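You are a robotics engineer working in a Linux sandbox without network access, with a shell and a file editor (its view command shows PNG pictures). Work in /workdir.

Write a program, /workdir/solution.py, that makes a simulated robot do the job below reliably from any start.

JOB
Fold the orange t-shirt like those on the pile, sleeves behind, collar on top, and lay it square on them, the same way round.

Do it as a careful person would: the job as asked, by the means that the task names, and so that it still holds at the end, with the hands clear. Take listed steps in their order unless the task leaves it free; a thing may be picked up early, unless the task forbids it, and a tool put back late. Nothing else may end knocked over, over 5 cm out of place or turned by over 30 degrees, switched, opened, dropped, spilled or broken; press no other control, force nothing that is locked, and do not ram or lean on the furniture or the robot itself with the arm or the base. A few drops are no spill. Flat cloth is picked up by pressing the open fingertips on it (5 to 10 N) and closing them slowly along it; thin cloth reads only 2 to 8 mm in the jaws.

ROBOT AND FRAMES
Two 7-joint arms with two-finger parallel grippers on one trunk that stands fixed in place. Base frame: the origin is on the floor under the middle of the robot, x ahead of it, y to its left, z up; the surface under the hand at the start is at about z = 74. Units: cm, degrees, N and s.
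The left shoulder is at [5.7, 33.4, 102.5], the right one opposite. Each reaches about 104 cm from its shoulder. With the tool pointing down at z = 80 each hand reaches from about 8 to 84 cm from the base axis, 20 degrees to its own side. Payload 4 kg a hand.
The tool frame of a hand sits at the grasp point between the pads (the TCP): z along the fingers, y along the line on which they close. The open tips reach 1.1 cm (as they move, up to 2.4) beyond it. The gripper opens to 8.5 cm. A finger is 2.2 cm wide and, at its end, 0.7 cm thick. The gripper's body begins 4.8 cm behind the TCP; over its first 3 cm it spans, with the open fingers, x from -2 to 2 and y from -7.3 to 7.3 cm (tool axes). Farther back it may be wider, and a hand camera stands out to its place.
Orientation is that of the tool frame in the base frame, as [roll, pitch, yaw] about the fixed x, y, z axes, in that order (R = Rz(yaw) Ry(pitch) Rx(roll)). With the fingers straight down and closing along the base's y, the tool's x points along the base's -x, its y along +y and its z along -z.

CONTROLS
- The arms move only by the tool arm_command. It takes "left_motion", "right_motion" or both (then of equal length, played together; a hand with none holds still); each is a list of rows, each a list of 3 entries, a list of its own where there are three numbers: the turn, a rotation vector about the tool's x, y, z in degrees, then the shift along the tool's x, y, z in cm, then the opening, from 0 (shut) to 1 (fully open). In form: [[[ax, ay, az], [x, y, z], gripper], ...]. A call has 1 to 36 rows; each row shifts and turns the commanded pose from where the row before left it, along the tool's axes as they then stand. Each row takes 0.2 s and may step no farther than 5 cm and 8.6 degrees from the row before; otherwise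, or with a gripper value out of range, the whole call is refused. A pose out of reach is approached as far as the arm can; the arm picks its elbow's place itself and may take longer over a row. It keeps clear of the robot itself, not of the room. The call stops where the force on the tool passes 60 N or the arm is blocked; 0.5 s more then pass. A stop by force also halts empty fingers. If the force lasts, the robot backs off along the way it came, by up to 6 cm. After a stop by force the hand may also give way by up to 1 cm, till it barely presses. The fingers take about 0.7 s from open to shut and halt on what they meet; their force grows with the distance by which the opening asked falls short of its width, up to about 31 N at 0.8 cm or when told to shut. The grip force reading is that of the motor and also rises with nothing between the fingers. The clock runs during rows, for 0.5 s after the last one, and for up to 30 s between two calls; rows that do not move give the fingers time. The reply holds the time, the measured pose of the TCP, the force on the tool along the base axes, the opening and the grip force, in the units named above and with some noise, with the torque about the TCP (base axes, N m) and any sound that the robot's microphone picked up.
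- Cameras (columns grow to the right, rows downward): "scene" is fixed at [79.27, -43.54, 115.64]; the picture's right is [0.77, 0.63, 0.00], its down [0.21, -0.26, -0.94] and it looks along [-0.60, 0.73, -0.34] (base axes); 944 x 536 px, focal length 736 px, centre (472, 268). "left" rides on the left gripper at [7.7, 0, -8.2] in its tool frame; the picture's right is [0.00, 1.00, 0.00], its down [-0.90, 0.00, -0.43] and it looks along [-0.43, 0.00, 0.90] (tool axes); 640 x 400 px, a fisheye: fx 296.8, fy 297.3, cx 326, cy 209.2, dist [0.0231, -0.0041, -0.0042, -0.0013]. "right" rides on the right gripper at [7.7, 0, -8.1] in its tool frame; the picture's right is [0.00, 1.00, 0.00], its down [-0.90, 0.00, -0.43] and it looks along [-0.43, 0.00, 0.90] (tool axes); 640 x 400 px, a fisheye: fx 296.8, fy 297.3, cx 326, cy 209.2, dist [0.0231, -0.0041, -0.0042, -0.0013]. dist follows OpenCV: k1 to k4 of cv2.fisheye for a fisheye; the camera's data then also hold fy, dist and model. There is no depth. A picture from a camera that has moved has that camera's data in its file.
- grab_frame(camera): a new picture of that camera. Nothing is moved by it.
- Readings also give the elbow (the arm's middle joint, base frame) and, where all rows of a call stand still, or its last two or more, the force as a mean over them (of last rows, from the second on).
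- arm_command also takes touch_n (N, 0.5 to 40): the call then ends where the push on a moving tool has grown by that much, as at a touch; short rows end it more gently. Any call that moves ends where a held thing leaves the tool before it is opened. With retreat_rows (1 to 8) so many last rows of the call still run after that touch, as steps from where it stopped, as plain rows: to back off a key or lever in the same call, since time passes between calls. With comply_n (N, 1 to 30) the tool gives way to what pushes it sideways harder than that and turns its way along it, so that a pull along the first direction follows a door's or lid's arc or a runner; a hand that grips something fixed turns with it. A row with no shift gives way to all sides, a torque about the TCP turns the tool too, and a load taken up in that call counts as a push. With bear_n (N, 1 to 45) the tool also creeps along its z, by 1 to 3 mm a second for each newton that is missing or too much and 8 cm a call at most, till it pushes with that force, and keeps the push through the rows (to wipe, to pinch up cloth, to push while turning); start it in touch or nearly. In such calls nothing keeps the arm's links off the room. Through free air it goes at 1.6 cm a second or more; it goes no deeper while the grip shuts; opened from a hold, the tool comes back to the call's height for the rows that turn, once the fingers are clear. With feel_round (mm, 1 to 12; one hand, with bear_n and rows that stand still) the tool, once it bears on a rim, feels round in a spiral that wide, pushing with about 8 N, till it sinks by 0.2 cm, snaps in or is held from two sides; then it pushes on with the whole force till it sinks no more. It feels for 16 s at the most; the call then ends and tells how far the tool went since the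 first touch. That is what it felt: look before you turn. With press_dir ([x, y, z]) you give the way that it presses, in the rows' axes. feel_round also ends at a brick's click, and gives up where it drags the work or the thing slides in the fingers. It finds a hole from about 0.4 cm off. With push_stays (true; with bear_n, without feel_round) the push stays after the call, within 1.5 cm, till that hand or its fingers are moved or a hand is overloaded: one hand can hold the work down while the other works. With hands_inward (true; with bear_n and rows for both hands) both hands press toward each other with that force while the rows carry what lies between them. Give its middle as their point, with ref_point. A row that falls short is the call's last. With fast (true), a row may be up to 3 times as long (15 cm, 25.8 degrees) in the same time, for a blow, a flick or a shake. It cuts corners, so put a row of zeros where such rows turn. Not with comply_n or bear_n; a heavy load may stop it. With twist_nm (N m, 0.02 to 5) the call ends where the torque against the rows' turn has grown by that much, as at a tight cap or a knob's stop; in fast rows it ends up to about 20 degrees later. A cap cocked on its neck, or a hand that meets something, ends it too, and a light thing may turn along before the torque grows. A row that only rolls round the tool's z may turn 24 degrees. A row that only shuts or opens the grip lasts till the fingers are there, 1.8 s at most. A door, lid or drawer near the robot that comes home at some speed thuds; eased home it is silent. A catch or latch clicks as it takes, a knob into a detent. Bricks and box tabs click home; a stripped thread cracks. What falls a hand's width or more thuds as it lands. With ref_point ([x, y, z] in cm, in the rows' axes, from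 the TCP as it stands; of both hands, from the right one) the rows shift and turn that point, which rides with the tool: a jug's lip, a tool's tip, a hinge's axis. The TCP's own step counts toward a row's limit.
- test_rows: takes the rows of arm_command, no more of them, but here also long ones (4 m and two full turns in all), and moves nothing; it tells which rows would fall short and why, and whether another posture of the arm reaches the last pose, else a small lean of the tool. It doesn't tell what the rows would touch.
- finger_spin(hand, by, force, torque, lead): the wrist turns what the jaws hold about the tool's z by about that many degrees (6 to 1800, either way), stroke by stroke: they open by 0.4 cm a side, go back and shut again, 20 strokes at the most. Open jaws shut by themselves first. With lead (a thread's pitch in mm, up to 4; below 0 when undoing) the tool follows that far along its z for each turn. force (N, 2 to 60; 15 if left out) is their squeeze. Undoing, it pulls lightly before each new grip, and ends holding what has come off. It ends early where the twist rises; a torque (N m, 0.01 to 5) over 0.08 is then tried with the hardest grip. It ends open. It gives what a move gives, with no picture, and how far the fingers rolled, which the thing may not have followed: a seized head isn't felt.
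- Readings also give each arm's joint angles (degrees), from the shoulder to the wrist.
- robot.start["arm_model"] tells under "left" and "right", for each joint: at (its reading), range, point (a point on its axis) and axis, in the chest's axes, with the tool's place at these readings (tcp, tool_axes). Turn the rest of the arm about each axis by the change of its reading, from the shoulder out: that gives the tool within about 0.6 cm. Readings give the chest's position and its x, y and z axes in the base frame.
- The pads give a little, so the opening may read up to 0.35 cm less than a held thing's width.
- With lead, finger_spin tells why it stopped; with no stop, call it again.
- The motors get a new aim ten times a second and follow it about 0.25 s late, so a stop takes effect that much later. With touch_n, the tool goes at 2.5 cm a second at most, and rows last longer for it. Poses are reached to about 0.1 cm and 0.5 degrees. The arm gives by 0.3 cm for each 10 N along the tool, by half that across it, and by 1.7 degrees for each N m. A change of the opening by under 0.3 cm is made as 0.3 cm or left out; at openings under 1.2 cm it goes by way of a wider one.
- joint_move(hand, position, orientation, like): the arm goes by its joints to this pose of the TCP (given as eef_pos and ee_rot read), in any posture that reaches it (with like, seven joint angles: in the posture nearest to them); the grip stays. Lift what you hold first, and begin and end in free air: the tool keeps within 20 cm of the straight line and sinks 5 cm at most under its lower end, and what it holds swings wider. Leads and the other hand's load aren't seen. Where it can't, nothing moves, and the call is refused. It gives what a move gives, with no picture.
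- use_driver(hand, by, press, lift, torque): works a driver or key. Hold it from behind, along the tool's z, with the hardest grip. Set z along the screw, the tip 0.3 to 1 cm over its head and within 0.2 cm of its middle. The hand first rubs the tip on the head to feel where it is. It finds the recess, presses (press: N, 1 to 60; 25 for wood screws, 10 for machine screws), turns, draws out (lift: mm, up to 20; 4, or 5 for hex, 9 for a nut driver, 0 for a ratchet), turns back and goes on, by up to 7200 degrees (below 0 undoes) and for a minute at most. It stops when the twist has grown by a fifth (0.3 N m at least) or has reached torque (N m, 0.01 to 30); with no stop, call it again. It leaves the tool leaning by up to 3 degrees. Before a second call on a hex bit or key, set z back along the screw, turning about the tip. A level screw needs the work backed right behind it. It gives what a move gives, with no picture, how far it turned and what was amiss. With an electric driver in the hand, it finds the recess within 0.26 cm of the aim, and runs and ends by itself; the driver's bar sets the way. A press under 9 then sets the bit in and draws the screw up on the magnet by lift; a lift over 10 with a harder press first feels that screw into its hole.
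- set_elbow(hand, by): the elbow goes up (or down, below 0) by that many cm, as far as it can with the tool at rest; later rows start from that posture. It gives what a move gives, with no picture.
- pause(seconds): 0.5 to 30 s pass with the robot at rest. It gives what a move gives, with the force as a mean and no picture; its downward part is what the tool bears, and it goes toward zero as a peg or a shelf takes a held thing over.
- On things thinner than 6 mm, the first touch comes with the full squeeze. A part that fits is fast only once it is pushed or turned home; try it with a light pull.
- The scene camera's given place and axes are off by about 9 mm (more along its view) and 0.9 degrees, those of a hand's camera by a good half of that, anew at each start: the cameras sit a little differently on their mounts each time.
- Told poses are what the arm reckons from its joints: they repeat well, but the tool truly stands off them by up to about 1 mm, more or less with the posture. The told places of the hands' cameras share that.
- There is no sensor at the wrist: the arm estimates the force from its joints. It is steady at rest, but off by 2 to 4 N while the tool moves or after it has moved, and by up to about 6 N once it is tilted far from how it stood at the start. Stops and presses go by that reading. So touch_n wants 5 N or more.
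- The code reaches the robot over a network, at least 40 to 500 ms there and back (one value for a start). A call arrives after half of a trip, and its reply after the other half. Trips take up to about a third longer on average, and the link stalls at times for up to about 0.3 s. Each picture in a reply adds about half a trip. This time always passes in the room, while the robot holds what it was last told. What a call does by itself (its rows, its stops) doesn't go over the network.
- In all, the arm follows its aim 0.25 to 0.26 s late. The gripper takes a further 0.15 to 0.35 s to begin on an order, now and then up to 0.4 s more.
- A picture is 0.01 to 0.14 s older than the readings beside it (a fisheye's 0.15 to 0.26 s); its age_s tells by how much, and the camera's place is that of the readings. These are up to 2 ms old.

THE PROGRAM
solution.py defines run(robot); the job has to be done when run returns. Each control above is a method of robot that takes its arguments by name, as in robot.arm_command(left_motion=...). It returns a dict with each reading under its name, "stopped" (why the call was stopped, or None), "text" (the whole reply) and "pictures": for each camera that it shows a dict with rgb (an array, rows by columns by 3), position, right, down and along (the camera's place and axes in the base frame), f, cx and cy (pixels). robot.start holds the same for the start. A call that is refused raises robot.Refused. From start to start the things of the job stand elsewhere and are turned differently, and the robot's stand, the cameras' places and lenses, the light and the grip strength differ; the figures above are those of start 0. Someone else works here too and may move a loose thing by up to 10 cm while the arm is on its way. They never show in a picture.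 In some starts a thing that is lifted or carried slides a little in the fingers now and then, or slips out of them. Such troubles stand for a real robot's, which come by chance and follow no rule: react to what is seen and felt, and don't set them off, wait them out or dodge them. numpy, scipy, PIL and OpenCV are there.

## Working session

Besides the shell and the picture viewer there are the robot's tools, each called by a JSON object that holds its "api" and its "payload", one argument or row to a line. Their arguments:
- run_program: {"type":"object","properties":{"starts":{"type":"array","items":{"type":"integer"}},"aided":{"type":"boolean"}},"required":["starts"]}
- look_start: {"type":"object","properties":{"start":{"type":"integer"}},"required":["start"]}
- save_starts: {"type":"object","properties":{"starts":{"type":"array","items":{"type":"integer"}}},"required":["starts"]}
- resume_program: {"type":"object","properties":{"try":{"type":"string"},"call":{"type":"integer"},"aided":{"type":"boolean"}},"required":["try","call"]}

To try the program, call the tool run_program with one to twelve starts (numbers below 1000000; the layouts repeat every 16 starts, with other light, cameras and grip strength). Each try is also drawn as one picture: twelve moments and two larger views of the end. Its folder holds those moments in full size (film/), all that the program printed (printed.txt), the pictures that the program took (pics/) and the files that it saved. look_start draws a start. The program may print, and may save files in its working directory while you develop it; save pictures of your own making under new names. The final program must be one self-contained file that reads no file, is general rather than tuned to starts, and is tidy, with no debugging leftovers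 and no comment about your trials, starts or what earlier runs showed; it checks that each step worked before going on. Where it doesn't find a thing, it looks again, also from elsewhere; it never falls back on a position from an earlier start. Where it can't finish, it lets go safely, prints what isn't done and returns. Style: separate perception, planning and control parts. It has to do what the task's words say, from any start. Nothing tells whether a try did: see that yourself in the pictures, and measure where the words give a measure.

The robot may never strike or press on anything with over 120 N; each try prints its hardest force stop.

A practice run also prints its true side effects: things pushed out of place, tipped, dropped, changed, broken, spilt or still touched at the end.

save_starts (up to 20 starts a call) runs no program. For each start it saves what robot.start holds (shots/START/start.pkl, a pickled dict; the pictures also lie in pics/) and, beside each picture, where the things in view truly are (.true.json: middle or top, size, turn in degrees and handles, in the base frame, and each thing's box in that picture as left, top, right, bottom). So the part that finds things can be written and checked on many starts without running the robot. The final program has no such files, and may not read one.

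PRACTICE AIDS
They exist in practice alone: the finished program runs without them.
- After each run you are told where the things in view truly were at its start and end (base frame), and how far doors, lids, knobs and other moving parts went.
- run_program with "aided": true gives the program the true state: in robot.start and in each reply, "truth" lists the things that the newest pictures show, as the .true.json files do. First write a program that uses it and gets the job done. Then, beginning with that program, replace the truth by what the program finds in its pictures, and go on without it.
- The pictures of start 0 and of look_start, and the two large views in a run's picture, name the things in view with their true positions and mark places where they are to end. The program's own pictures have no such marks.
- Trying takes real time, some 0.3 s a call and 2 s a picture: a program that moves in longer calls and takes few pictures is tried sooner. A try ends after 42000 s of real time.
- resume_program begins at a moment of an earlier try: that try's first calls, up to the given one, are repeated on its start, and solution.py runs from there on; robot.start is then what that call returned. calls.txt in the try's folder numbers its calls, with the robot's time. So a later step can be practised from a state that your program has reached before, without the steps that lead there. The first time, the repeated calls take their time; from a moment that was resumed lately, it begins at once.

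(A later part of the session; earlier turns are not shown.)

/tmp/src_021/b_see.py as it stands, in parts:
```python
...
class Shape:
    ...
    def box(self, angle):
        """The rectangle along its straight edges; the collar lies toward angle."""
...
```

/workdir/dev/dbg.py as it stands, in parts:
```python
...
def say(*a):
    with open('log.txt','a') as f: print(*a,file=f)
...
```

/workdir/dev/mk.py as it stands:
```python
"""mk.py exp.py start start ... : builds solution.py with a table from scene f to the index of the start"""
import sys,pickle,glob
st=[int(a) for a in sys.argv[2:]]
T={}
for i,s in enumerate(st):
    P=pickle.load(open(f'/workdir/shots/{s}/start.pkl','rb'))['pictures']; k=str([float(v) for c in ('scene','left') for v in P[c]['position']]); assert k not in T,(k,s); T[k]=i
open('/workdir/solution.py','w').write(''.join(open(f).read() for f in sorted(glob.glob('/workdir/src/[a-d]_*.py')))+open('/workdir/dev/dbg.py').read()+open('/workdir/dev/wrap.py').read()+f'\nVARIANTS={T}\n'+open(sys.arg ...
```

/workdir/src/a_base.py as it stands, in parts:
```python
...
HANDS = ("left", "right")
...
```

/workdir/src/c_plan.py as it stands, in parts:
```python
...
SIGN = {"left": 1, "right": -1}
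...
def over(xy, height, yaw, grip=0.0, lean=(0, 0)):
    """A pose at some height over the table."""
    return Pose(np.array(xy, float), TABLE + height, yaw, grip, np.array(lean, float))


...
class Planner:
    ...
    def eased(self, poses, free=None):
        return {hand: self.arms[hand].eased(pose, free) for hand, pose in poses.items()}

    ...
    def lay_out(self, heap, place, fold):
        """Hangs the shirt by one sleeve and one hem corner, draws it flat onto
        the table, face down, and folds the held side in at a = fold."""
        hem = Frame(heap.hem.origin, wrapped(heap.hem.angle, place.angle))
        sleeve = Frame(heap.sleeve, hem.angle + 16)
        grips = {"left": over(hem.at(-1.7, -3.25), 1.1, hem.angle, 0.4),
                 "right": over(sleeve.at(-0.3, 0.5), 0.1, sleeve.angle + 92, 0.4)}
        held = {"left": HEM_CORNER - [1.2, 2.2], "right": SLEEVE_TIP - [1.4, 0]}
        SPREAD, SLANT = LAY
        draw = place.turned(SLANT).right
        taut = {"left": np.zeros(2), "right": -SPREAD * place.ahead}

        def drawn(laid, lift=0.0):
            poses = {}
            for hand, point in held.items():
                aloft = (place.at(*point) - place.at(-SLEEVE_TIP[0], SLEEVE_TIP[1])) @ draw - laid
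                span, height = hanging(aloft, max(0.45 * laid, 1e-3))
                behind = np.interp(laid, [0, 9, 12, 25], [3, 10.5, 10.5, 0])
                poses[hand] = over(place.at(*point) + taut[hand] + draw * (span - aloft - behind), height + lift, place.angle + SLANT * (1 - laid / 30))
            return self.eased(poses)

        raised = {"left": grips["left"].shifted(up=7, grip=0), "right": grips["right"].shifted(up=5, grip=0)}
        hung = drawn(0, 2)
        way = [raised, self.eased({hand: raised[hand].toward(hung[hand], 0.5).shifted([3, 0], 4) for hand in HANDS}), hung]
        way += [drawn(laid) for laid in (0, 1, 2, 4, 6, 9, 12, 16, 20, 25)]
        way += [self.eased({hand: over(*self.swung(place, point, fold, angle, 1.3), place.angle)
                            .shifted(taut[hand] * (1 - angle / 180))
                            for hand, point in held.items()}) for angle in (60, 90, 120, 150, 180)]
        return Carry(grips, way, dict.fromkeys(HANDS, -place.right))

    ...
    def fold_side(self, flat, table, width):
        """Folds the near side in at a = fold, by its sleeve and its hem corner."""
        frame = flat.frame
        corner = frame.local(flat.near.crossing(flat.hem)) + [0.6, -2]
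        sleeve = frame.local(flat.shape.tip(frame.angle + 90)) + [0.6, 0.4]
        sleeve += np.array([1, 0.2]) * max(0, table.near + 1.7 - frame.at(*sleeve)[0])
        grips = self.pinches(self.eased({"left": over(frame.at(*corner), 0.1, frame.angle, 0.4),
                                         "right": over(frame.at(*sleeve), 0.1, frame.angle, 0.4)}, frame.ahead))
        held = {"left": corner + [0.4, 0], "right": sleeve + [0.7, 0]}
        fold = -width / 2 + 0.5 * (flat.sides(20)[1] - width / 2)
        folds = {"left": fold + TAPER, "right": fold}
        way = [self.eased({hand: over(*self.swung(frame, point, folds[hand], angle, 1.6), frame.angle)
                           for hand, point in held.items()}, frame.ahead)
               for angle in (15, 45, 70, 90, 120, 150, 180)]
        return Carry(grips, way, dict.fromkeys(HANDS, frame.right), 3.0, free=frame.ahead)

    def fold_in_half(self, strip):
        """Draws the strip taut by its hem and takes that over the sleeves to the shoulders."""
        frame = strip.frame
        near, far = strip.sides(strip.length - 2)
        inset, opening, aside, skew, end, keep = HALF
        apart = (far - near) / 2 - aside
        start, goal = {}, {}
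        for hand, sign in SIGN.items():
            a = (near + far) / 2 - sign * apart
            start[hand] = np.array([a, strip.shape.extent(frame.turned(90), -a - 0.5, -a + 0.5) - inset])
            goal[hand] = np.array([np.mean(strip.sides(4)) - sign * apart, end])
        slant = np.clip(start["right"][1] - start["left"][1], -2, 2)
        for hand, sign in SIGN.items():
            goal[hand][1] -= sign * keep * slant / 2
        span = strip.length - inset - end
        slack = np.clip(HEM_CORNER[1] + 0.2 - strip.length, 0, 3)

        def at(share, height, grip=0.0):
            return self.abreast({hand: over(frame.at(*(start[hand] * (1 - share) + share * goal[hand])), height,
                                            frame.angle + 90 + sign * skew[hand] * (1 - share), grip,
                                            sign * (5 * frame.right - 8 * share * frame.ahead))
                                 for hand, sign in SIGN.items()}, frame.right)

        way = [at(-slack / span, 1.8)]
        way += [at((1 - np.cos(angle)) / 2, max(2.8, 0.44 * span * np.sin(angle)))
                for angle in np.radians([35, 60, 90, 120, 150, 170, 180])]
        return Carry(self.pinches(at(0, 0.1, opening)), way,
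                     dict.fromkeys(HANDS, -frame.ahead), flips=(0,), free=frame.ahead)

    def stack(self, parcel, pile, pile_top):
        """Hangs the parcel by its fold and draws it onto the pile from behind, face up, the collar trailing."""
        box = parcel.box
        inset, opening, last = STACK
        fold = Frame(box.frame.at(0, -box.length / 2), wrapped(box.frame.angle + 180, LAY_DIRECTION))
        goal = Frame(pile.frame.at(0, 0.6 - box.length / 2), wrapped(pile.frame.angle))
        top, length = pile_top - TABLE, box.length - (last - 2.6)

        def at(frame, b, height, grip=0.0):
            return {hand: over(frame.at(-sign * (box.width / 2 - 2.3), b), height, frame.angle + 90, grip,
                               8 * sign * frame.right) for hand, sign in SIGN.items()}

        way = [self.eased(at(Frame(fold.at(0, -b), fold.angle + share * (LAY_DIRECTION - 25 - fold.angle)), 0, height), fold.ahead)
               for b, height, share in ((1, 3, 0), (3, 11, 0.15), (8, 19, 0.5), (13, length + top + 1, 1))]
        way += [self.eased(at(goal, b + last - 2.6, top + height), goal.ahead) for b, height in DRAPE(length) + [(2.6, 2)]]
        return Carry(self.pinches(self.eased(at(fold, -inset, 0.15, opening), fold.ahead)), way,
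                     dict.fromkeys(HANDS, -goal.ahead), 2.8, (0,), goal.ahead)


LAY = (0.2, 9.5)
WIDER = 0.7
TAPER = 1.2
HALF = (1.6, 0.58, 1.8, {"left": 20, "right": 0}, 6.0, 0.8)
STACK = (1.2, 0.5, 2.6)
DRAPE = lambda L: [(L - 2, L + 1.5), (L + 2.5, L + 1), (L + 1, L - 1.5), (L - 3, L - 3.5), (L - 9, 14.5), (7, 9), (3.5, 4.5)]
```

View /tmp/a.png

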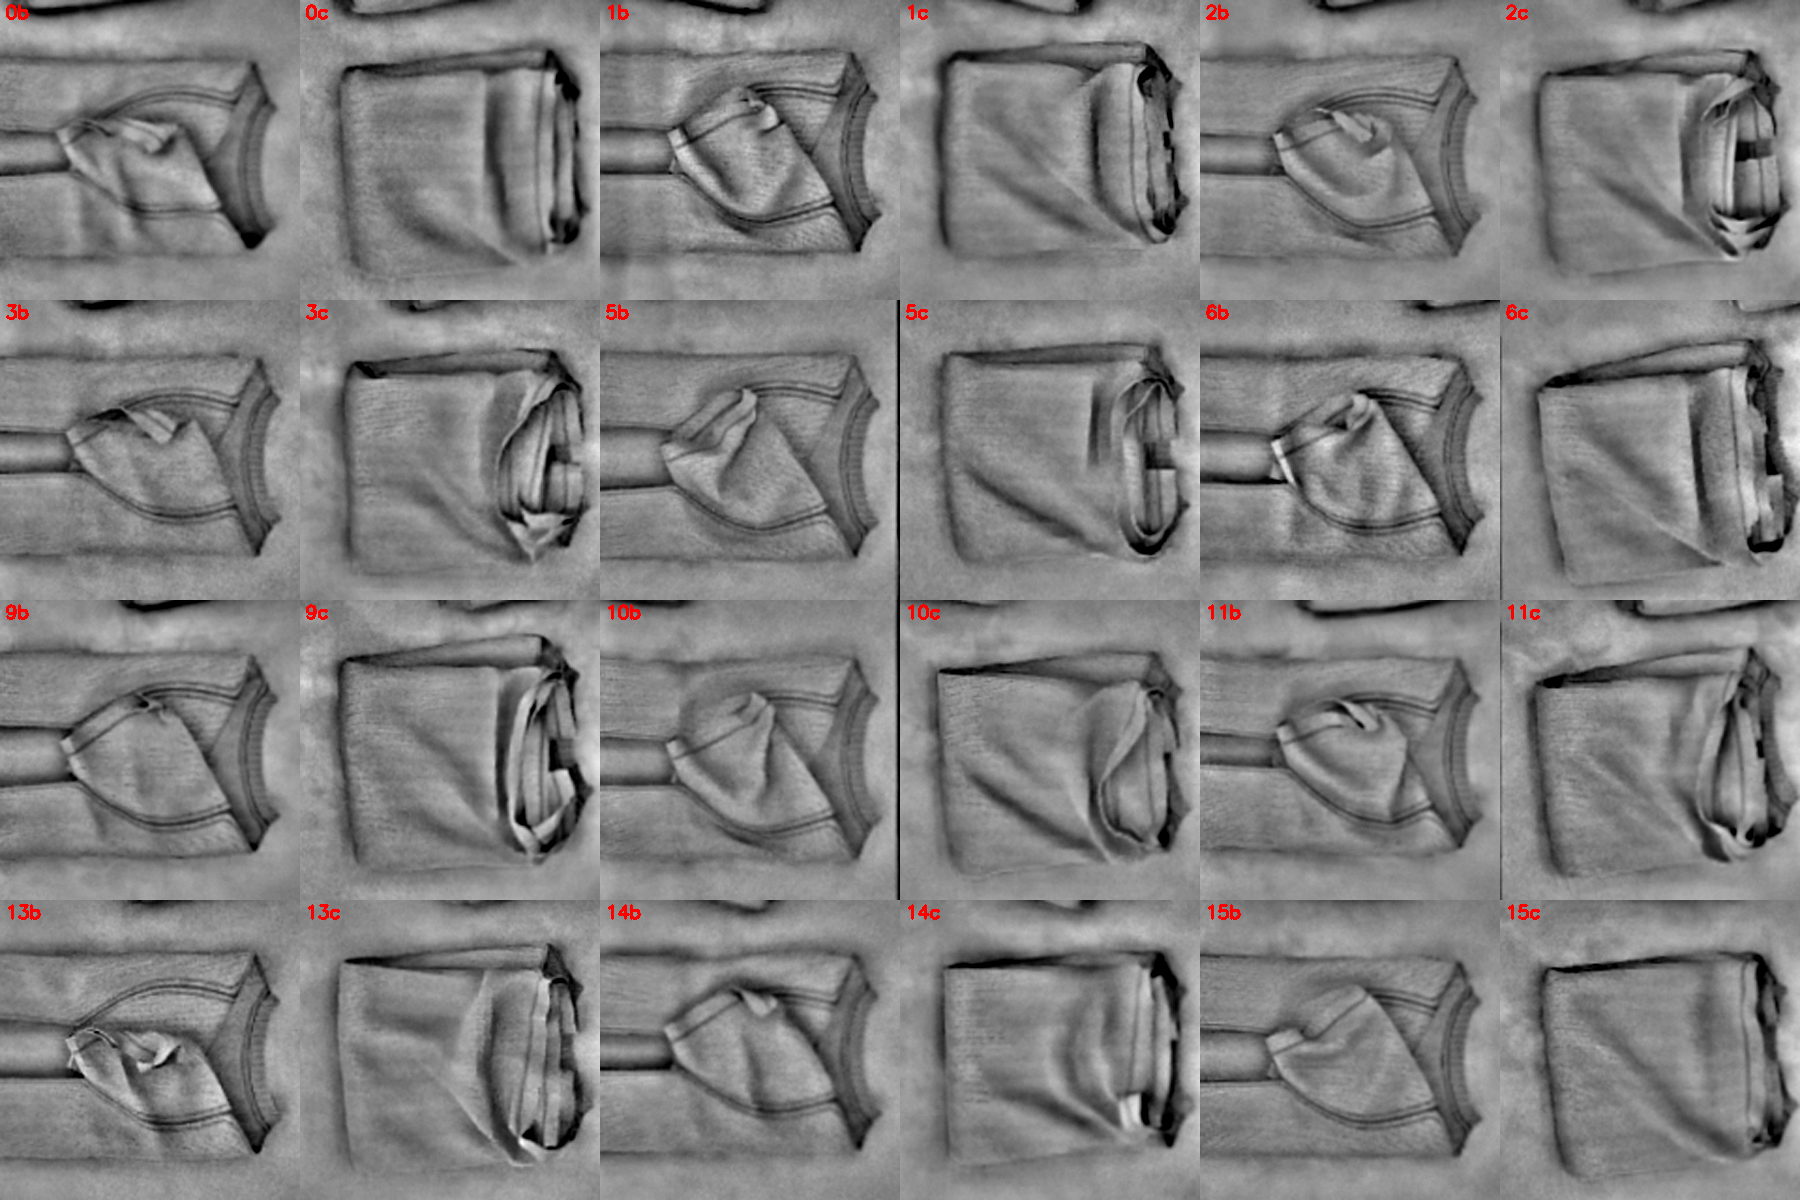

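```bash
cd /workdir && python3 - <<'E'
p='src/c_plan.py'; s=open(p).read()
s=s.replace("dict.fromkeys(HANDS, -place.right))","dict.fromkeys(HANDS, -BRUSH * place.right))")
s=s.replace("dict.fromkeys(HANDS, frame.right), 3.0","dict.fromkeys(HANDS, BRUSH * frame.right), 3.0")
s=s.replace("dict.fromkeys(HANDS, -frame.ahead), flips","dict.fromkeys(HANDS, -BRUSH * frame.ahead), flips")
s=s.replace("dict.fromkeys(HANDS, -goal.ahead), 2.8","dict.fromkeys(HANDS, -END[1] * goal.ahead), 2.8")
s=s.replace('''        def at(frame, b, height, grip=0.0):
            return {hand: over(frame.at(-sign * (box.width / 2 - 2.3), b), height, frame.angle + 90, grip,
                               8 * sign * frame.right) for hand, sign in SIGN.items()}
''','''        def at(frame, b, height, grip=0.0, lean=0.0):
            return {hand: over(frame.at(-sign * (box.width / 2 - 2.3), b), height, frame.angle + 90, grip,
                               8 * sign * frame.right + lean * frame.ahead) for hand, sign in SIGN.items()}
''')
s=s.replace("self.eased(at(goal, b + last - 2.6, top + height), goal.ahead) for b, height in DRAPE(length) + [(2.6, 2)]]","self.eased(at(goal, b + last - 2.6, top + height, lean=END[0] * np.interp(height, [4, 18], [1, 0.4])), goal.ahead) for b, height in DRAPE(length) + [(END[2], END[3])]]")
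s+="BRUSH = 1\nEND = (0, 1, 2.6, 2)\n"
s=s.replace('{"left": 20, "right": 0}, 6.0','{"left": 10, "right": 10}, 6.0').replace("LAY = (0.2, 9.5)","LAY = (0.2, 9.7)")
open(p,'w').write(s)
E
cat > dev/x7.py <<'E'
def setup(V):
    global BRUSH,END
    BRUSH=[1,1.9][V//2%2 ^ V%2]; END=[(0,1.8,2.6,2.2),(22,1.5,2.4,2),(40,1.8,2.4,2),(22,1.5,1.4,2.4)][V%4]
    BRUSH=[1,1.9][(V+V//4)%2]
    say('V',V,BRUSH,END)
E
python3 dev/mk.py dev/x7.py 0 1 2 3 4 5 6 7 8 9 10 12; sed -i 's/^END = (0, 1, 2.6, 2)/END = (40, 1.8, 2.4, 2)/; s/^BRUSH = 1$/BRUSH = 1.9/' src/c_plan.py; for n in 1 3 6 9 10 11 14; do echo $n; done | TURN=8 OMP_NUM_THREADS=1 xargs -P 2 -n 1 python3 dev/fake2.py 2>&1 | grep -v "call 3[456] left {'q6'" | grep call | cut -c1-200
```

```text
3 call 49 right {'q6': (-7.3, [66.0, -18.0, 81.0])}
3 call 50 right {'q6': (2.5, [62.0, -20.0, 90.0])}
1 call 48 gap [13.4  6.1 12.1] row [ 7 18 18] of 36
1 call 49 left {'q6': (-6.9, [65.0, 4.0, 84.0])}
1 call 49 right {'q6': (-4.2, [60.0, -9.0, 81.0])}
1 call 50 left {'q6': (-4.3, [60.0, 5.0, 90.0])}
1 call 50 right {'q6': (2.8, [56.0, -8.0, 86.0])}
1 call 51 left {'q6': (4.9, [60.0, 7.0, 92.0])}
6 call 49 right {'q6': (-6.5, [62.0, -30.0, 84.0])}
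6 call 50 right {'q6': (-0.9, [56.0, -32.0, 90.0])}
6 call 51 right {'q6': (4.1, [56.0, -33.0, 92.0])}
9 call 49 right {'q6': (-1.6, [62.0, -22.0, 86.0])}
9 call 50 right {'q6': (-5.2, [56.0, -24.0, 90.0])}
9 call 51 right {'q6': (5.2, [56.0, -26.0, 93.0])}
10 call 48 gap [13.7  5.4 11.8] row [ 3 19 19] of 36
10 call 49 left {'q6': (-7.9, [67.0, 15.0, 84.0])}
10 call 50 left {'q6': (-5.3, [62.0, 16.0, 90.0])}
10 call 51 left {'q6': (7.8, [62.0, 19.0, 93.0])}
11 call 49 right {'q6': (-7.2, [68.0, -21.0, 84.0])}
11 call 50 right {'q6': (-4.7, [63.0, -22.0, 90.0])}
11 call 51 right {'q6': (5.7, [63.0, -24.0, 93.0])}
14 call 48 gap [13.5  5.8 11.6] row [ 7 18 18] of 36
14 call 49 left {'q6': (-1.3, [67.0, 2.0, 84.0])}
14 call 49 right {'q6': (4.1, [60.0, -10.0, 81.0])}
14 call 50 left {'q6': (0.2, [62.0, 5.0, 90.0])}
14 call 50 right {'q6': (5.9, [57.0, -8.0, 82.0])}
14 call 51 left {'q6': (4.6, [62.0, 6.0, 91.0])}
```

{"api": "run_program", "payload": {
  "starts": [0,1,2,3,4,5,6,7,8,9,10,12],
  "aided": true
}}

```text
start 0: the program ran to its end; ended at 174 s after 77 calls; force stops 0; side effects: none; picture: runs/024_start0/film.png
truly, at the start (base frame, cm): orange t-shirt middle [39.6, 1.7, 74.9], its own corners (two of the hem, then the upper outer ends) [[42.4, 3.5, 74.8], [49.3, 11.9, 75.5], [49.6, -20.0, 74.1], [49.1, 9.2, 74.8]], the middle of its top edge [51.7, 5.7, 74.2], 46% lying open; o letter block middle [45.8, -33.0, 77.1], turned -109.0 degrees; w letter block middle [38.0, -33.0, 77.1], turned -88.0 degrees; h letter block middle [53.6, -33.0, 77.1], turned -99.0 degrees; r letter block middle [45.8, -40.5, 77.1], turned 83.0 degrees; p letter block middle [38.0, -40.5, 77.1], turned -75.0 degrees; e letter block middle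 [53.6, -40.5, 77.1], turned -95.0 degrees; folded orange t-shirt middle [70.8, -4.6, 77.1], turned -79.0 degrees; folded orange t-shirt middle [71.8, -3.4, 75.0], turned -81.0 degrees
truly, at the end (base frame, cm): orange t-shirt middle [69.8, -5.0, 79.5], its own corners (two of the hem, then the upper outer ends) [[76.2, 0.9, 78.5], [79.3, -8.5, 79.4], [73.2, 0.1, 81.0], [75.0, -7.7, 79.8]], the middle of its top edge [80.8, -2.9, 78.3], 28% lying open; h letter block middle [53.6, -33.0, 77.1], turned -99.0 degrees; o letter block middle [45.8, -33.0, 77.1], turned -109.0 degrees; folded orange t-shirt middle [70.8, -4.6, 77.1], turned -79.0 degrees; folded orange t-shirt middle [71.8, -3.4, 75.0], turned -81.0 degrees; e letter block middle [53.6, -40.5, 77.1], turned -95.0 degrees; w letter block middle [38.0, -33.0, 77.1], turned -88.0 degrees; r letter block middle [45.8, -40.5, 77.1], turned 83.0 degrees; p letter block middle [38.0, -40.5, 77.1], turned -75.0 degrees; e letter block middle [53.6, -48.0, 77.1], turned -83.0 degrees; stepped sign base middle [64.0, -48.0, 78.1], turned -90.0 degrees; r letter block middle [45.8, -48.0, 77.1], turned -82.0 degrees; e letter block middle [38.0, -48.0, 77.1], turned 95.0 degrees

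start 1: the program ran to its end; ended at 157 s after 77 calls; force stops 0; side effects: none; picture: runs/024_start1/film.png
truly, at the start (base frame, cm): orange t-shirt middle [39.8, -3.9, 74.9], its own corners (two of the hem, then the upper outer ends) [[42.8, -2.6, 74.8], [51.2, 4.5, 75.5], [45.8, -27.0, 74.1], [50.5, 1.9, 74.8]], the middle of its top edge [52.5, -2.0, 74.2], 46% lying open; o letter block middle [45.8, -38.0, 77.1], turned -109.0 degrees; h letter block middle [53.6, -38.0, 77.1], turned -99.0 degrees; w letter block middle [38.0, -38.0, 77.1], turned -88.0 degrees; r letter block middle [45.8, -45.5, 77.1], turned 83.0 degrees; e letter block middle [53.6, -45.5, 77.1], turned -95.0 degrees; p letter block middle [38.0, -45.5, 77.1], turned -75.0 degrees; r letter block middle [45.8, -53.0, 77.1], turned -82.0 degrees; e letter block middle [53.6, -53.0, 77.1], turned -83.0 degrees; e letter block middle [38.0, -53.0, 77.1], turned 95.0 degrees; folded orange t-shirt middle [72.0, -5.2, 77.1], turned -106.0 degrees; stepped sign base middle [64.0, -53.0, 78.1], turned -90.0 degrees; folded orange t-shirt middle [73.0, -5.2, 75.0], turned -109.0 degrees; t letter block middle [53.6, -60.5, 77.1], turned -92.0 degrees
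truly, at the end (base frame, cm): orange t-shirt middle [71.5, -4.7, 79.4], its own corners (two of the hem, then the upper outer ends) [[82.7, -3.5, 78.8], [80.0, -11.0, 78.8], [76.3, -0.9, 80.4], [74.1, -10.7, 79.2]], the middle of its top edge [82.3, -7.4, 78.4], 27% lying open; folded orange t-shirt middle [72.0, -5.2, 77.1], turned -106.0 degrees; h letter block middle [53.6, -38.0, 77.1], turned -99.0 degrees; folded orange t-shirt middle [73.0, -5.2, 75.0], turned -108.0 degrees; o letter block middle [45.8, -38.0, 77.1], turned -109.0 degrees; e letter block middle [53.6, -45.5, 77.1], turned -95.0 degrees; w letter block middle [38.0, -38.0, 77.1], turned -88.0 degrees; r letter block middle [45.8, -45.5, 77.1], turned 83.0 degrees; p letter block middle [38.0, -45.5, 77.1], turned -75.0 degrees; e letter block middle [53.6, -53.0, 77.1], turned -83.0 degrees; stepped sign base middle [64.0, -53.0, 78.1], turned -90.0 degrees

start 2: the program ran to its end; ended at 183 s after 77 calls; force stops 0; side effects: none; picture: runs/024_start2/film.png
truly, at the start (base frame, cm): orange t-shirt middle [38.0, -4.5, 74.9], its own corners (two of the hem, then the upper outer ends) [[40.8, -2.9, 74.8], [48.5, 4.9, 75.6], [46.0, -27.0, 74.1], [48.1, 2.2, 74.8]], the middle of its top edge [50.4, -1.4, 74.2], 46% lying open; h letter block middle [53.6, -38.0, 77.1], turned -99.0 degrees; o letter block middle [45.8, -38.0, 77.1], turned -109.0 degrees; w letter block middle [38.0, -38.0, 77.1], turned -88.0 degrees; e letter block middle [53.6, -45.5, 77.1], turned -95.0 degrees; r letter block middle [45.8, -45.5, 77.1], turned 83.0 degrees; folded orange t-shirt middle [71.8, -11.9, 77.1], turned -71.0 degrees; p letter block middle [38.0, -45.5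, 77.1], turned -75.0 degrees; folded orange t-shirt middle [72.6, -11.0, 75.0], turned -73.0 degrees; r letter block middle [45.8, -53.0, 77.1], turned -82.0 degrees; e letter block middle [53.6, -53.0, 77.1], turned -83.0 degrees; e letter block middle [38.0, -53.0, 77.1], turned 96.0 degrees; yellow bar towel middle [70.6, 50.1, 74.4], its own corners [[65.9, 68.7, 74.1], [73.0, 55.1, 74.3], [72.6, 42.0, 74.3], [65.7, 62.0, 74.2]], 44% lying open
truly, at the end (base frame, cm): orange t-shirt middle [71.1, -11.9, 79.4], its own corners (two of the hem, then the upper outer ends) [[78.2, -4.8, 78.9], [81.2, -13.5, 79.0], [73.6, -6.3, 80.3], [76.1, -12.6, 78.6]], the middle of its top edge [81.8, -8.1, 78.3], 28% lying open; h letter block middle [53.6, -38.0, 77.1], turned -99.0 degrees; o letter block middle [45.8, -38.0, 77.1], turned -109.0 degrees; folded orange t-shirt middle [71.7, -11.9, 77.1], turned -71.0 degrees; e letter block middle [53.6, -45.5, 77.1], turned -95.0 degrees; folded orange t-shirt middle [72.6, -11.0, 75.0], turned -73.0 degrees; w letter block middle [38.0, -38.0, 77.1], turned -88.0 degrees; r letter block middle [45.8, -45.5, 77.1], turned 83.0 degrees; p letter block middle [38.0, -45.5, 77.1], turned -75.0 degrees; e letter block middle [53.6, -53.0, 77.1], turned -83.0 degrees; stepped sign base middle [64.0, -53.0, 78.1], turned -90.0 degrees; r letter block middle [45.8, -53.0, 77.1], turned -82.0 degrees; e letter block middle [38.0, -53.0, 77.1], turned 96.0 degrees; t letter block middle [53.6, -60.5, 77.1], turned -92.0 degrees

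start 3: the program ran to its end; ended at 152 s after 77 calls; force stops 0; side effects: none; picture: runs/024_start3/film.png
truly, at the start (base frame, cm): orange t-shirt middle [42.1, 5.6, 74.9], its own corners (two of the hem, then the upper outer ends) [[44.9, 7.2, 74.8], [52.7, 14.9, 75.6], [50.1, -16.9, 74.1], [52.2, 12.3, 74.8]], the middle of its top edge [54.5, 8.6, 74.2], 46% lying open; yellow bar towel middle [70.6, 50.0, 74.4], its own corners [[65.9, 68.7, 74.1], [73.0, 55.0, 74.3], [72.6, 41.9, 74.3], [65.7, 62.0, 74.2]], 44% lying open; o letter block middle [45.8, -38.0, 77.1], turned -109.0 degrees; w letter block middle [38.0, -38.0, 77.1], turned -88.0 degrees; h letter block middle [53.6, -38.0, 77.1], turned -99.0 degrees; p letter block middle [38.0, -45.5, 77.1], turned -75.0 degrees; r letter block middle [45.8, -45.5, 77.1], turned 83.0 degrees; e letter block middle [53.6, -45.5, 77.1], turned -95.0 degrees; folded orange t-shirt middle [71.8, -7.1, 77.1], turned -65.0 degrees
truly, at the end (base frame, cm): orange t-shirt middle [69.8, -7.8, 79.5], its own corners (two of the hem, then the upper outer ends) [[75.8, -0.8, 78.8], [79.1, -6.4, 79.9], [71.4, -1.0, 81.1], [74.7, -7.0, 79.0]], the middle of its top edge [79.9, -3.6, 78.4], 27% lying open; h letter block middle [53.6, -38.0, 77.1], turned -99.0 degrees; folded orange t-shirt middle [71.8, -7.1, 77.1], turned -65.0 degrees; o letter block middle [45.8, -38.0, 77.1], turned -109.0 degrees; folded orange t-shirt middle [72.5, -6.5, 75.0], turned -67.0 degrees; e letter block middle [53.6, -45.5, 77.1], turned -95.0 degrees; w letter block middle [38.0, -38.0, 77.1], turned -88.0 degrees; r letter block middle [45.8, -45.5, 77.1], turned 83.0 degrees; p letter block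 middle [38.0, -45.5, 77.1], turned -75.0 degrees; e letter block middle [53.6, -53.0, 77.1], turned -83.0 degrees; stepped sign base middle [64.0, -53.0, 78.1], turned -90.0 degrees; r letter block middle [45.8, -53.0, 77.1], turned -82.0 degrees

start 4: the program ran to its end; ended at 181 s after 77 calls; force stops 0; side effects: none; picture: runs/024_start4/film.png
truly, at the start (base frame, cm): orange t-shirt middle [39.0, -11.9, 74.9], its own corners (two of the hem, then the upper outer ends) [[41.7, -10.1, 74.8], [48.9, -1.9, 75.5], [48.4, -33.8, 74.1], [48.6, -4.6, 74.8]], the middle of its top edge [51.1, -8.1, 74.2], 46% lying open; o letter block middle [45.8, -48.0, 77.1], turned -109.0 degrees; h letter block middle [53.6, -48.0, 77.1], turned -99.0 degrees; w letter block middle [38.0, -48.0, 77.1], turned -88.0 degrees; folded orange t-shirt middle [74.1, -11.5, 77.1], turned -95.0 degrees; folded orange t-shirt middle [75.1, -11.6, 75.0], turned -98.0 degrees; r letter block middle [45.8, -55.5, 77.1], turned 83.0 degrees; e letter block middle [53.6, -55.5, 77.1], turned -95.0 degrees; p letter block middle [38.0, -55.5, 77.1], turned -75.0 degrees; yellow bar towel middle [70.6, 40.1, 74.4], its own corners [[65.9, 58.7, 74.1], [73.0, 45.1, 74.3], [72.6, 32.0, 74.3], [65.7, 52.0, 74.2]], 44% lying open; r letter block middle [45.8, -63.0, 77.1], turned -82.0 degrees
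truly, at the end (base frame, cm): orange t-shirt middle [72.6, -11.6, 79.4], its own corners (two of the hem, then the upper outer ends) [[81.2, -8.3, 78.6], [82.2, -16.8, 78.9], [78.0, -8.1, 80.4], [76.3, -17.4, 79.4]], the middle of its top edge [84.0, -13.2, 78.3], 28% lying open; folded orange t-shirt middle [73.6, -11.2, 77.1], turned -93.0 degrees; folded orange t-shirt middle [74.6, -11.2, 75.0], turned -96.0 degrees; h letter block middle [53.6, -48.0, 77.1], turned -99.0 degrees; o letter block middle [45.8, -48.0, 77.1], turned -109.0 degrees; e letter block middle [53.6, -55.5, 77.1], turned -95.0 degrees; w letter block middle [38.0, -48.0, 77.1], turned -88.0 degrees; r letter block middle [45.8, -55.5, 77.1], turned 83.0 degrees

start 5: the program ran to its end; ended at 164 s after 77 calls; force stops 0; side effects: none; picture: runs/024_start5/film.png
truly, at the start (base frame, cm): orange t-shirt middle [33.8, 8.5, 74.9], its own corners (two of the hem, then the upper outer ends) [[36.5, 10.2, 74.9], [43.7, 18.5, 75.5], [43.2, -13.4, 74.1], [43.4, 15.8, 74.8]], the middle of its top edge [46.0, 12.3, 74.2], 46% lying open; folded orange t-shirt middle [71.0, -0.3, 77.1], turned -68.0 degrees; h letter block middle [48.6, -28.0, 77.1], turned -99.0 degrees; folded orange t-shirt middle [71.8, 0.5, 75.0], turned -71.0 degrees; o letter block middle [40.8, -28.0, 77.1], turned -109.0 degrees; e letter block middle [48.6, -35.5, 77.1], turned -95.0 degrees; w letter block middle [33.0, -28.0, 77.1], turned -88.0 degrees; r letter block middle [40.8, -35.5, 77.1], turned 83.0 degrees; yellow bar towel middle [65.6, 60.0, 74.4], its own corners [[60.9, 78.7, 74.1], [68.0, 65.0, 74.3], [67.6, 51.9, 74.3], [60.7, 72.0, 74.2]], 44% lying open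; p letter block middle [33.0, -35.5, 77.1], turned -75.0 degrees; e letter block middle [48.6, -43.0, 77.1], turned -83.0 degrees; stepped sign base middle [59.0, -43.0, 78.1], turned -90.0 degrees; r letter block middle [40.8, -43.0, 77.1], turned -82.0 degrees
truly, at the end (base frame, cm): orange t-shirt middle [69.9, -0.4, 79.4], its own corners (two of the hem, then the upper outer ends) [[75.8, 8.3, 78.7], [80.4, -1.7, 78.8], [74.1, 5.0, 80.1], [73.6, -3.7, 79.1]], the middle of its top edge [80.6, 4.4, 78.3], 29% lying open; h letter block middle [48.6, -28.0, 77.1], turned -99.0 degrees; folded orange t-shirt middle [71.0, -0.3, 77.1], turned -68.0 degrees; o letter block middle [40.8, -28.0, 77.1], turned -109.0 degrees; folded orange t-shirt middle [71.8, 0.5, 75.0], turned -71.0 degrees; e letter block middle [48.6, -35.5, 77.1], turned -95.0 degrees; r letter block middle [40.8, -35.5, 77.1], turned 83.0 degrees; w letter block middle [33.0, -28.0, 77.1], turned -88.0 degrees; stepped sign base middle [59.0, -43.0, 78.1], turned -90.0 degrees; e letter block middle [48.6, -43.0, 77.1], turned -83.0 degrees; p letter block middle [33.0, -35.5, 77.1], turned -75.0 degrees; r letter block middle [40.8, -43.0, 77.1], turned -82.0 degrees; leaflet middle [80.9, -43.0, 87.3], turned -90.0 degrees

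start 6: the program ran to its end; ended at 199 s after 77 calls; force stops 0; side effects: none; picture: runs/024_start6/film.png
truly, at the start (base frame, cm): orange t-shirt middle [35.7, -12.6, 74.9], its own corners (two of the hem, then the upper outer ends) [[38.5, -10.8, 74.8], [45.6, -2.5, 75.5], [45.4, -34.4, 74.1], [45.3, -5.2, 74.8]], the middle of its top edge [47.8, -8.7, 74.2], 46% lying open; h letter block middle [48.6, -48.0, 77.1], turned -99.0 degrees; o letter block middle [40.8, -48.0, 77.1], turned -109.0 degrees; e letter block middle [48.6, -55.5, 77.1], turned -95.0 degrees; r letter block middle [40.8, -55.5, 77.1], turned 83.0 degrees; w letter block middle [33.0, -48.0, 77.1], turned -88.0 degrees; p letter block middle [33.0, -55.5, 77.1], turned -75.0 degrees; e letter block middle [48.6, -63.0, 77.1], turned -83.0 degrees; r letter block middle [40.8, -63.0, 77.1], turned -82.0 degrees; stepped sign base middle [59.0, -63.0, 78.1], turned -90.0 degrees; e letter block middle [33.0, -63.0, 77.1], turned 96.0 degrees; t letter block middle [48.6, -70.5, 77.1], turned -92.0 degrees; folded orange t-shirt middle [68.3, -21.0, 77.1], turned -74.0 degrees; folded orange t-shirt middle [69.2, -19.8, 75.0], turned -76.0 degrees; leaflet middle [80.9, -63.0, 87.3], turned -90.0 degrees
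truly, at the end (base frame, cm): orange t-shirt middle [67.2, -21.5, 79.6], its own corners (two of the hem, then the upper outer ends) [[73.7, -16.4, 78.3], [75.3, -21.9, 79.0], [70.1, -16.0, 81.3], [71.5, -25.0, 79.7]], the middle of its top edge [78.5, -19.1, 78.3], 28% lying open; h letter block middle [48.6, -48.0, 77.1], turned -99.0 degrees; o letter block middle [40.8, -48.0, 77.1], turned -109.0 degrees; folded orange t-shirt middle [68.3, -21.0, 77.1], turned -74.0 degrees; e letter block middle [48.6, -55.5, 77.1], turned -95.0 degrees; folded orange t-shirt middle [69.2, -19.8, 75.0], turned -76.0 degrees; w letter block middle [33.0, -48.0, 77.1], turned -88.0 degrees; r letter block middle [40.8, -55.5, 77.1], turned 83.0 degrees; e letter block middle [48.6, -63.0, 77.1], turned -83.0 degrees; stepped sign base middle [59.0, -63.0, 78.1], turned -90.0 degrees; p letter block middle [33.0, -55.5, 77.1], turned -75.0 degrees; r letter block middle [40.8, -63.0, 77.1], turned -82.0 degrees; e letter block middle [33.0, -63.0, 77.1], turned 96.0 degrees; leaflet middle [80.9, -63.0, 87.3], turned -90.0 degrees

start 7: the program ran to its end; ended at 194 s after 77 calls; force stops 0; side effects: none; picture: runs/024_start7/film.png
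truly, at the start (base frame, cm): orange t-shirt middle [36.0, -6.8, 74.9], its own corners (two of the hem, then the upper outer ends) [[39.0, -5.4, 74.8], [47.0, 2.0, 75.5], [43.0, -29.7, 74.1], [46.4, -0.6, 74.8]], the middle of its top edge [48.5, -4.4, 74.2], 46% lying open; h letter block middle [48.6, -43.0, 77.1], turned -99.0 degrees; o letter block middle [40.8, -43.0, 77.1], turned -109.0 degrees; w letter block middle [33.0, -43.0, 77.1], turned -88.0 degrees; e letter block middle [48.6, -50.5, 77.1], turned -95.0 degrees; r letter block middle [40.8, -50.5, 77.1], turned 83.0 degrees; folded orange t-shirt middle [68.6, -14.3, 77.1], turned -93.0 degrees; p letter block middle [33.0, -50.5, 77.1], turned -75.0 degrees; folded orange t-shirt middle [69.6, -14.3, 75.0], turned -96.0 degrees; e letter block middle [48.6, -58.0, 77.1], turned -83.0 degrees; r letter block middle [40.8, -58.0, 77.1], turned -82.0 degrees; stepped sign base middle [59.0, -58.0, 78.1], turned -90.0 degrees; e letter block middle [33.0, -58.0, 77.1], turned 96.0 degrees; yellow bar towel middle [65.6, 45.1, 74.4], its own corners [[60.9, 63.7, 74.1], [68.0, 50.1, 74.3], [67.6, 37.0, 74.3], [60.7, 57.0, 74.2]], 44% lying open
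truly, at the end (base frame, cm): orange t-shirt middle [67.4, -14.0, 79.5], its own corners (two of the hem, then the upper outer ends) [[75.9, -11.5, 80.3], [76.5, -20.1, 79.0], [71.6, -8.5, 80.3], [69.4, -18.7, 79.6]], the middle of its top edge [78.5, -13.8, 78.4], 26% lying open; h letter block middle [48.6, -43.0, 77.1], turned -99.0 degrees; folded orange t-shirt middle [68.6, -14.3, 77.1], turned -93.0 degrees; o letter block middle [40.8, -43.0, 77.1], turned -109.0 degrees; folded orange t-shirt middle [69.6, -14.3, 75.0], turned -96.0 degrees; e letter block middle [48.6, -50.5, 77.1], turned -95.0 degrees; w letter block middle [33.0, -43.0, 77.1], turned -88.0 degrees; r letter block middle [40.8, -50.5, 77.1], turned 83.0 degrees; p letter block middle [33.0, -50.5, 77.1], turned -75.0 degrees; stepped sign base middle [59.0, -58.0, 78.1], turned -90.0 degrees; e letter block middle [48.6, -58.0, 77.1], turned -83.0 degrees; r letter block middle [40.8, -58.0, 77.1], turned -82.0 degrees

start 8: the program ran to its end; ended at 159 s after 77 calls; force stops 0; side effects: none; picture: runs/024_start8/film.png
truly, at the start (base frame, cm): orange t-shirt middle [34.2, 5.9, 74.9], its own corners (two of the hem, then the upper outer ends) [[37.1, 7.5, 74.8], [44.7, 15.3, 75.5], [42.4, -16.5, 74.1], [44.3, 12.7, 74.8]], the middle of its top edge [46.6, 9.0, 74.2], 46% lying open; h letter block middle [48.6, -38.0, 77.1], turned -99.0 degrees; o letter block middle [40.8, -38.0, 77.1], turned -109.0 degrees; e letter block middle [48.6, -45.5, 77.1], turned -95.0 degrees; w letter block middle [33.0, -38.0, 77.1], turned -88.0 degrees; r letter block middle [40.8, -45.5, 77.1], turned 83.0 degrees; folded orange t-shirt middle [68.3,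 -3.5, 77.1], turned -87.0 degrees; p letter block middle [33.0, -45.5, 77.1], turned -75.0 degrees; folded orange t-shirt middle [69.4, -2.9, 75.0], turned -89.0 degrees; e letter block middle [48.6, -53.0, 77.1], turned -83.0 degrees; r letter block middle [40.8, -53.0, 77.1], turned -82.0 degrees; stepped sign base middle [59.0, -53.0, 78.1], turned -90.0 degrees; yellow bar towel middle [65.6, 50.1, 74.4], its own corners [[60.9, 68.7, 74.1], [68.0, 55.1, 74.3], [67.6, 42.0, 74.3], [60.7, 62.0, 74.2]], 44% lying open; e letter block middle [33.0, -53.0, 77.1], turned 96.0 degrees
truly, at the end (base frame, cm): orange t-shirt middle [66.4, -4.0, 79.6], its own corners (two of the hem, then the upper outer ends) [[72.9, 1.2, 79.0], [73.7, -8.1, 79.2], [73.6, -2.2, 79.3], [70.4, -7.2, 80.2]], the middle of its top edge [78.6, -4.1, 78.3], 30% lying open; folded orange t-shirt middle [67.8, -3.6, 77.1], turned -87.0 degrees; folded orange t-shirt middle [68.9, -3.0, 75.0], turned -90.0 degrees; h letter block middle [48.6, -38.0, 77.1], turned -99.0 degrees; o letter block middle [40.8, -38.0, 77.1], turned -109.0 degrees; e letter block middle [48.6, -45.5, 77.1], turned -95.0 degrees; w letter block middle [33.0, -38.0, 77.1], turned -88.0 degrees; r letter block middle [40.8, -45.5, 77.1], turned 83.0 degrees; p letter block middle [33.0, -45.5, 77.1], turned -75.0 degrees

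start 9: the program ran to its end; ended at 179 s after 77 calls; force stops 0; side effects: none; picture: runs/024_start9/film.png
truly, at the start (base frame, cm): orange t-shirt middle [34.5, 4.4, 74.9], its own corners (two of the hem, then the upper outer ends) [[37.2, 6.2, 74.8], [44.1, 14.7, 75.5], [44.7, -17.3, 74.1], [43.9, 12.0, 74.8]], the middle of its top edge [46.6, 8.5, 74.2], 46% lying open; o letter block middle [40.8, -38.0, 77.1], turned -109.0 degrees; h letter block middle [48.6, -38.0, 77.1], turned -99.0 degrees; w letter block middle [33.0, -38.0, 77.1], turned -88.0 degrees; folded orange t-shirt middle [67.2, -12.7, 77.1], turned -71.0 degrees; folded orange t-shirt middle [68.1, -11.7, 75.0], turned -74.0 degrees; r letter block middle [40.8, -45.5, 77.1], turned 83.0 degrees; e letter block middle [48.6, -45.5, 77.1], turned -95.0 degrees; p letter block middle [33.0, -45.5, 77.1], turned -75.0 degrees
truly, at the end (base frame, cm): orange t-shirt middle [65.8, -13.2, 79.6], its own corners (two of the hem, then the upper outer ends) [[71.2, -6.9, 78.8], [75.0, -15.8, 78.5], [69.3, -7.5, 81.1], [70.6, -14.7, 78.9]], the middle of its top edge [77.1, -9.8, 78.3], 29% lying open; h letter block middle [48.6, -38.0, 77.1], turned -99.0 degrees; o letter block middle [40.8, -38.0, 77.1], turned -109.0 degrees; folded orange t-shirt middle [67.2, -12.7, 77.1], turned -71.0 degrees; e letter block middle [48.6, -45.5, 77.1], turned -95.0 degrees; folded orange t-shirt middle [68.1, -11.7, 75.0], turned -74.0 degrees; r letter block middle [40.8, -45.5, 77.1], turned 83.0 degrees; w letter block middle [33.0, -38.0, 77.1], turned -88.0 degrees; p letter block middle [33.0, -45.5, 77.1], turned -75.0 degrees; e letter block middle [48.6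, -53.0, 77.1], turned -83.0 degrees; stepped sign base middle [59.0, -53.0, 78.1], turned -90.0 degrees; r letter block middle [40.8, -53.0, 77.1], turned -82.0 degrees; e letter block middle [33.0, -53.0, 77.1], turned 96.0 degrees; t letter block middle [48.6, -60.5, 77.1], turned -92.0 degrees; leaflet middle [80.9, -53.0, 87.3], turned -90.0 degrees

start 10: the program ran to its end; ended at 192 s after 77 calls; force stops 0; side effects: none; picture: runs/024_start10/film.png
truly, at the start (base frame, cm): orange t-shirt middle [38.0, 7.5, 74.9], its own corners (two of the hem, then the upper outer ends) [[40.8, 9.1, 74.8], [48.2, 17.2, 75.5], [46.8, -14.7, 74.1], [47.9, 14.5, 74.8]], the middle of its top edge [50.3, 10.9, 74.2], 46% lying open; h letter block middle [53.6, -28.0, 77.1], turned -99.0 degrees; o letter block middle [45.8, -28.0, 77.1], turned -109.0 degrees; w letter block middle [38.0, -28.0, 77.1], turned -88.0 degrees; e letter block middle [53.6, -35.5, 77.1], turned -95.0 degrees; folded orange t-shirt middle [74.1, 6.1, 77.1], turned -104.0 degrees; r letter block middle [45.8, -35.5, 77.1], turned 83.0 degrees; folded orange t-shirt middle [75.1, 6.1, 75.0], turned -106.0 degrees; p letter block middle [38.0, -35.5, 77.1], turned -75.0 degrees; yellow bar towel middle [70.6, 60.0, 74.4], its own corners [[65.9, 78.7, 74.1], [73.0, 65.0, 74.3], [72.6, 51.9, 74.3], [65.7, 72.0, 74.2]], 44% lying open; e letter block middle [53.6, -43.0, 77.1], turned -83.0 degrees; r letter block middle [45.8, -43.0, 77.1], turned -82.0 degrees; stepped sign base middle [64.0, -43.0, 78.1], turned -90.0 degrees; e letter block middle [38.0, -43.0, 77.1], turned 95.0 degrees
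truly, at the end (base frame, cm): orange t-shirt middle [73.3, 5.9, 79.4], its own corners (two of the hem, then the upper outer ends) [[82.4, 9.1, 78.4], [82.1, -2.6, 78.7], [78.9, 7.4, 81.2], [77.9, 0.0, 79.5]], the middle of its top edge [83.4, 1.5, 78.3], 29% lying open; folded orange t-shirt middle [74.1, 6.1, 77.1], turned -104.0 degrees; h letter block middle [53.6, -28.0, 77.1], turned -99.0 degrees; folded orange t-shirt middle [75.1, 6.1, 75.0], turned -106.0 degrees; o letter block middle [45.8, -28.0, 77.1], turned -109.0 degrees; e letter block middle [53.6, -35.5, 77.1], turned -95.0 degrees; w letter block middle [38.0, -28.0, 77.1], turned -88.0 degrees; r letter block middle [45.8, -35.5, 77.1], turned 83.0 degrees; p letter block middle [38.0, -35.5, 77.1], turned -75.0 degrees; stepped sign base middle [64.0, -43.0, 78.1], turned -90.0 degrees

start 12: the program ran to its end; ended at 182 s after 77 calls; force stops 0; side effects: none; picture: runs/024_start12/film.png
truly, at the start (base frame, cm): orange t-shirt middle [33.4, 13.5, 74.9], its own corners (two of the hem, then the upper outer ends) [[36.2, 15.1, 74.8], [43.8, 23.0, 75.5], [41.8, -8.9, 74.1], [43.4, 20.3, 74.8]], the middle of its top edge [45.7, 16.7, 74.2], 46% lying open; o letter block middle [40.8, -28.0, 77.1], turned -109.0 degrees; w letter block middle [33.0, -28.0, 77.1], turned -88.0 degrees; h letter block middle [48.6, -28.0, 77.1], turned -99.0 degrees; folded orange t-shirt middle [68.6, -2.1, 77.1], turned -88.0 degrees; folded orange t-shirt middle [69.6, -1.6, 75.0], turned -90.0 degrees; p letter block middle [33.0, -35.5, 77.1], turned -75.0 degrees; r letter block middle [40.8, -35.5, 77.1], turned 83.0 degrees; e letter block middle [48.6, -35.5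, 77.1], turned -95.0 degrees; yellow bar towel middle [65.6, 60.1, 74.4], its own corners [[60.9, 78.7, 74.1], [68.0, 65.1, 74.3], [67.6, 52.0, 74.3], [60.7, 72.0, 74.2]], 44% lying open
truly, at the end (base frame, cm): orange t-shirt middle [66.6, -1.9, 79.5], its own corners (two of the hem, then the upper outer ends) [[76.4, 4.4, 79.1], [75.4, -5.6, 79.5], [69.5, 1.9, 80.2], [69.5, -5.9, 79.1]], the middle of its top edge [78.2, -1.5, 78.3], 27% lying open; h letter block middle [48.6, -28.0, 77.1], turned -99.0 degrees; o letter block middle [40.8, -28.0, 77.1], turned -109.0 degrees; folded orange t-shirt middle [68.6, -2.1, 77.1], turned -88.0 degrees; e letter block middle [48.6, -35.5, 77.1], turned -95.0 degrees; folded orange t-shirt middle [69.6, -1.6, 75.0], turned -90.0 degrees; r letter block middle [40.8, -35.5, 77.1], turned 83.0 degrees; w letter block middle [33.0, -28.0, 77.1], turned -88.0 degrees; stepped sign base middle [59.0, -43.0, 78.1], turned -90.0 degrees; e letter block middle [48.6, -43.0, 77.1], turned -83.0 degrees; p letter block middle [33.0, -35.5, 77.1], turned -75.0 degrees; r letter block middle [40.8, -43.0, 77.1], turned -82.0 degrees; leaflet middle [80.9, -43.0, 87.3], turned -90.0 degrees; e letter block middle [33.0, -43.0, 77.1], turned 96.0 degrees; t letter block middle [48.6, -50.5, 77.1], turned -92.0 degrees
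```

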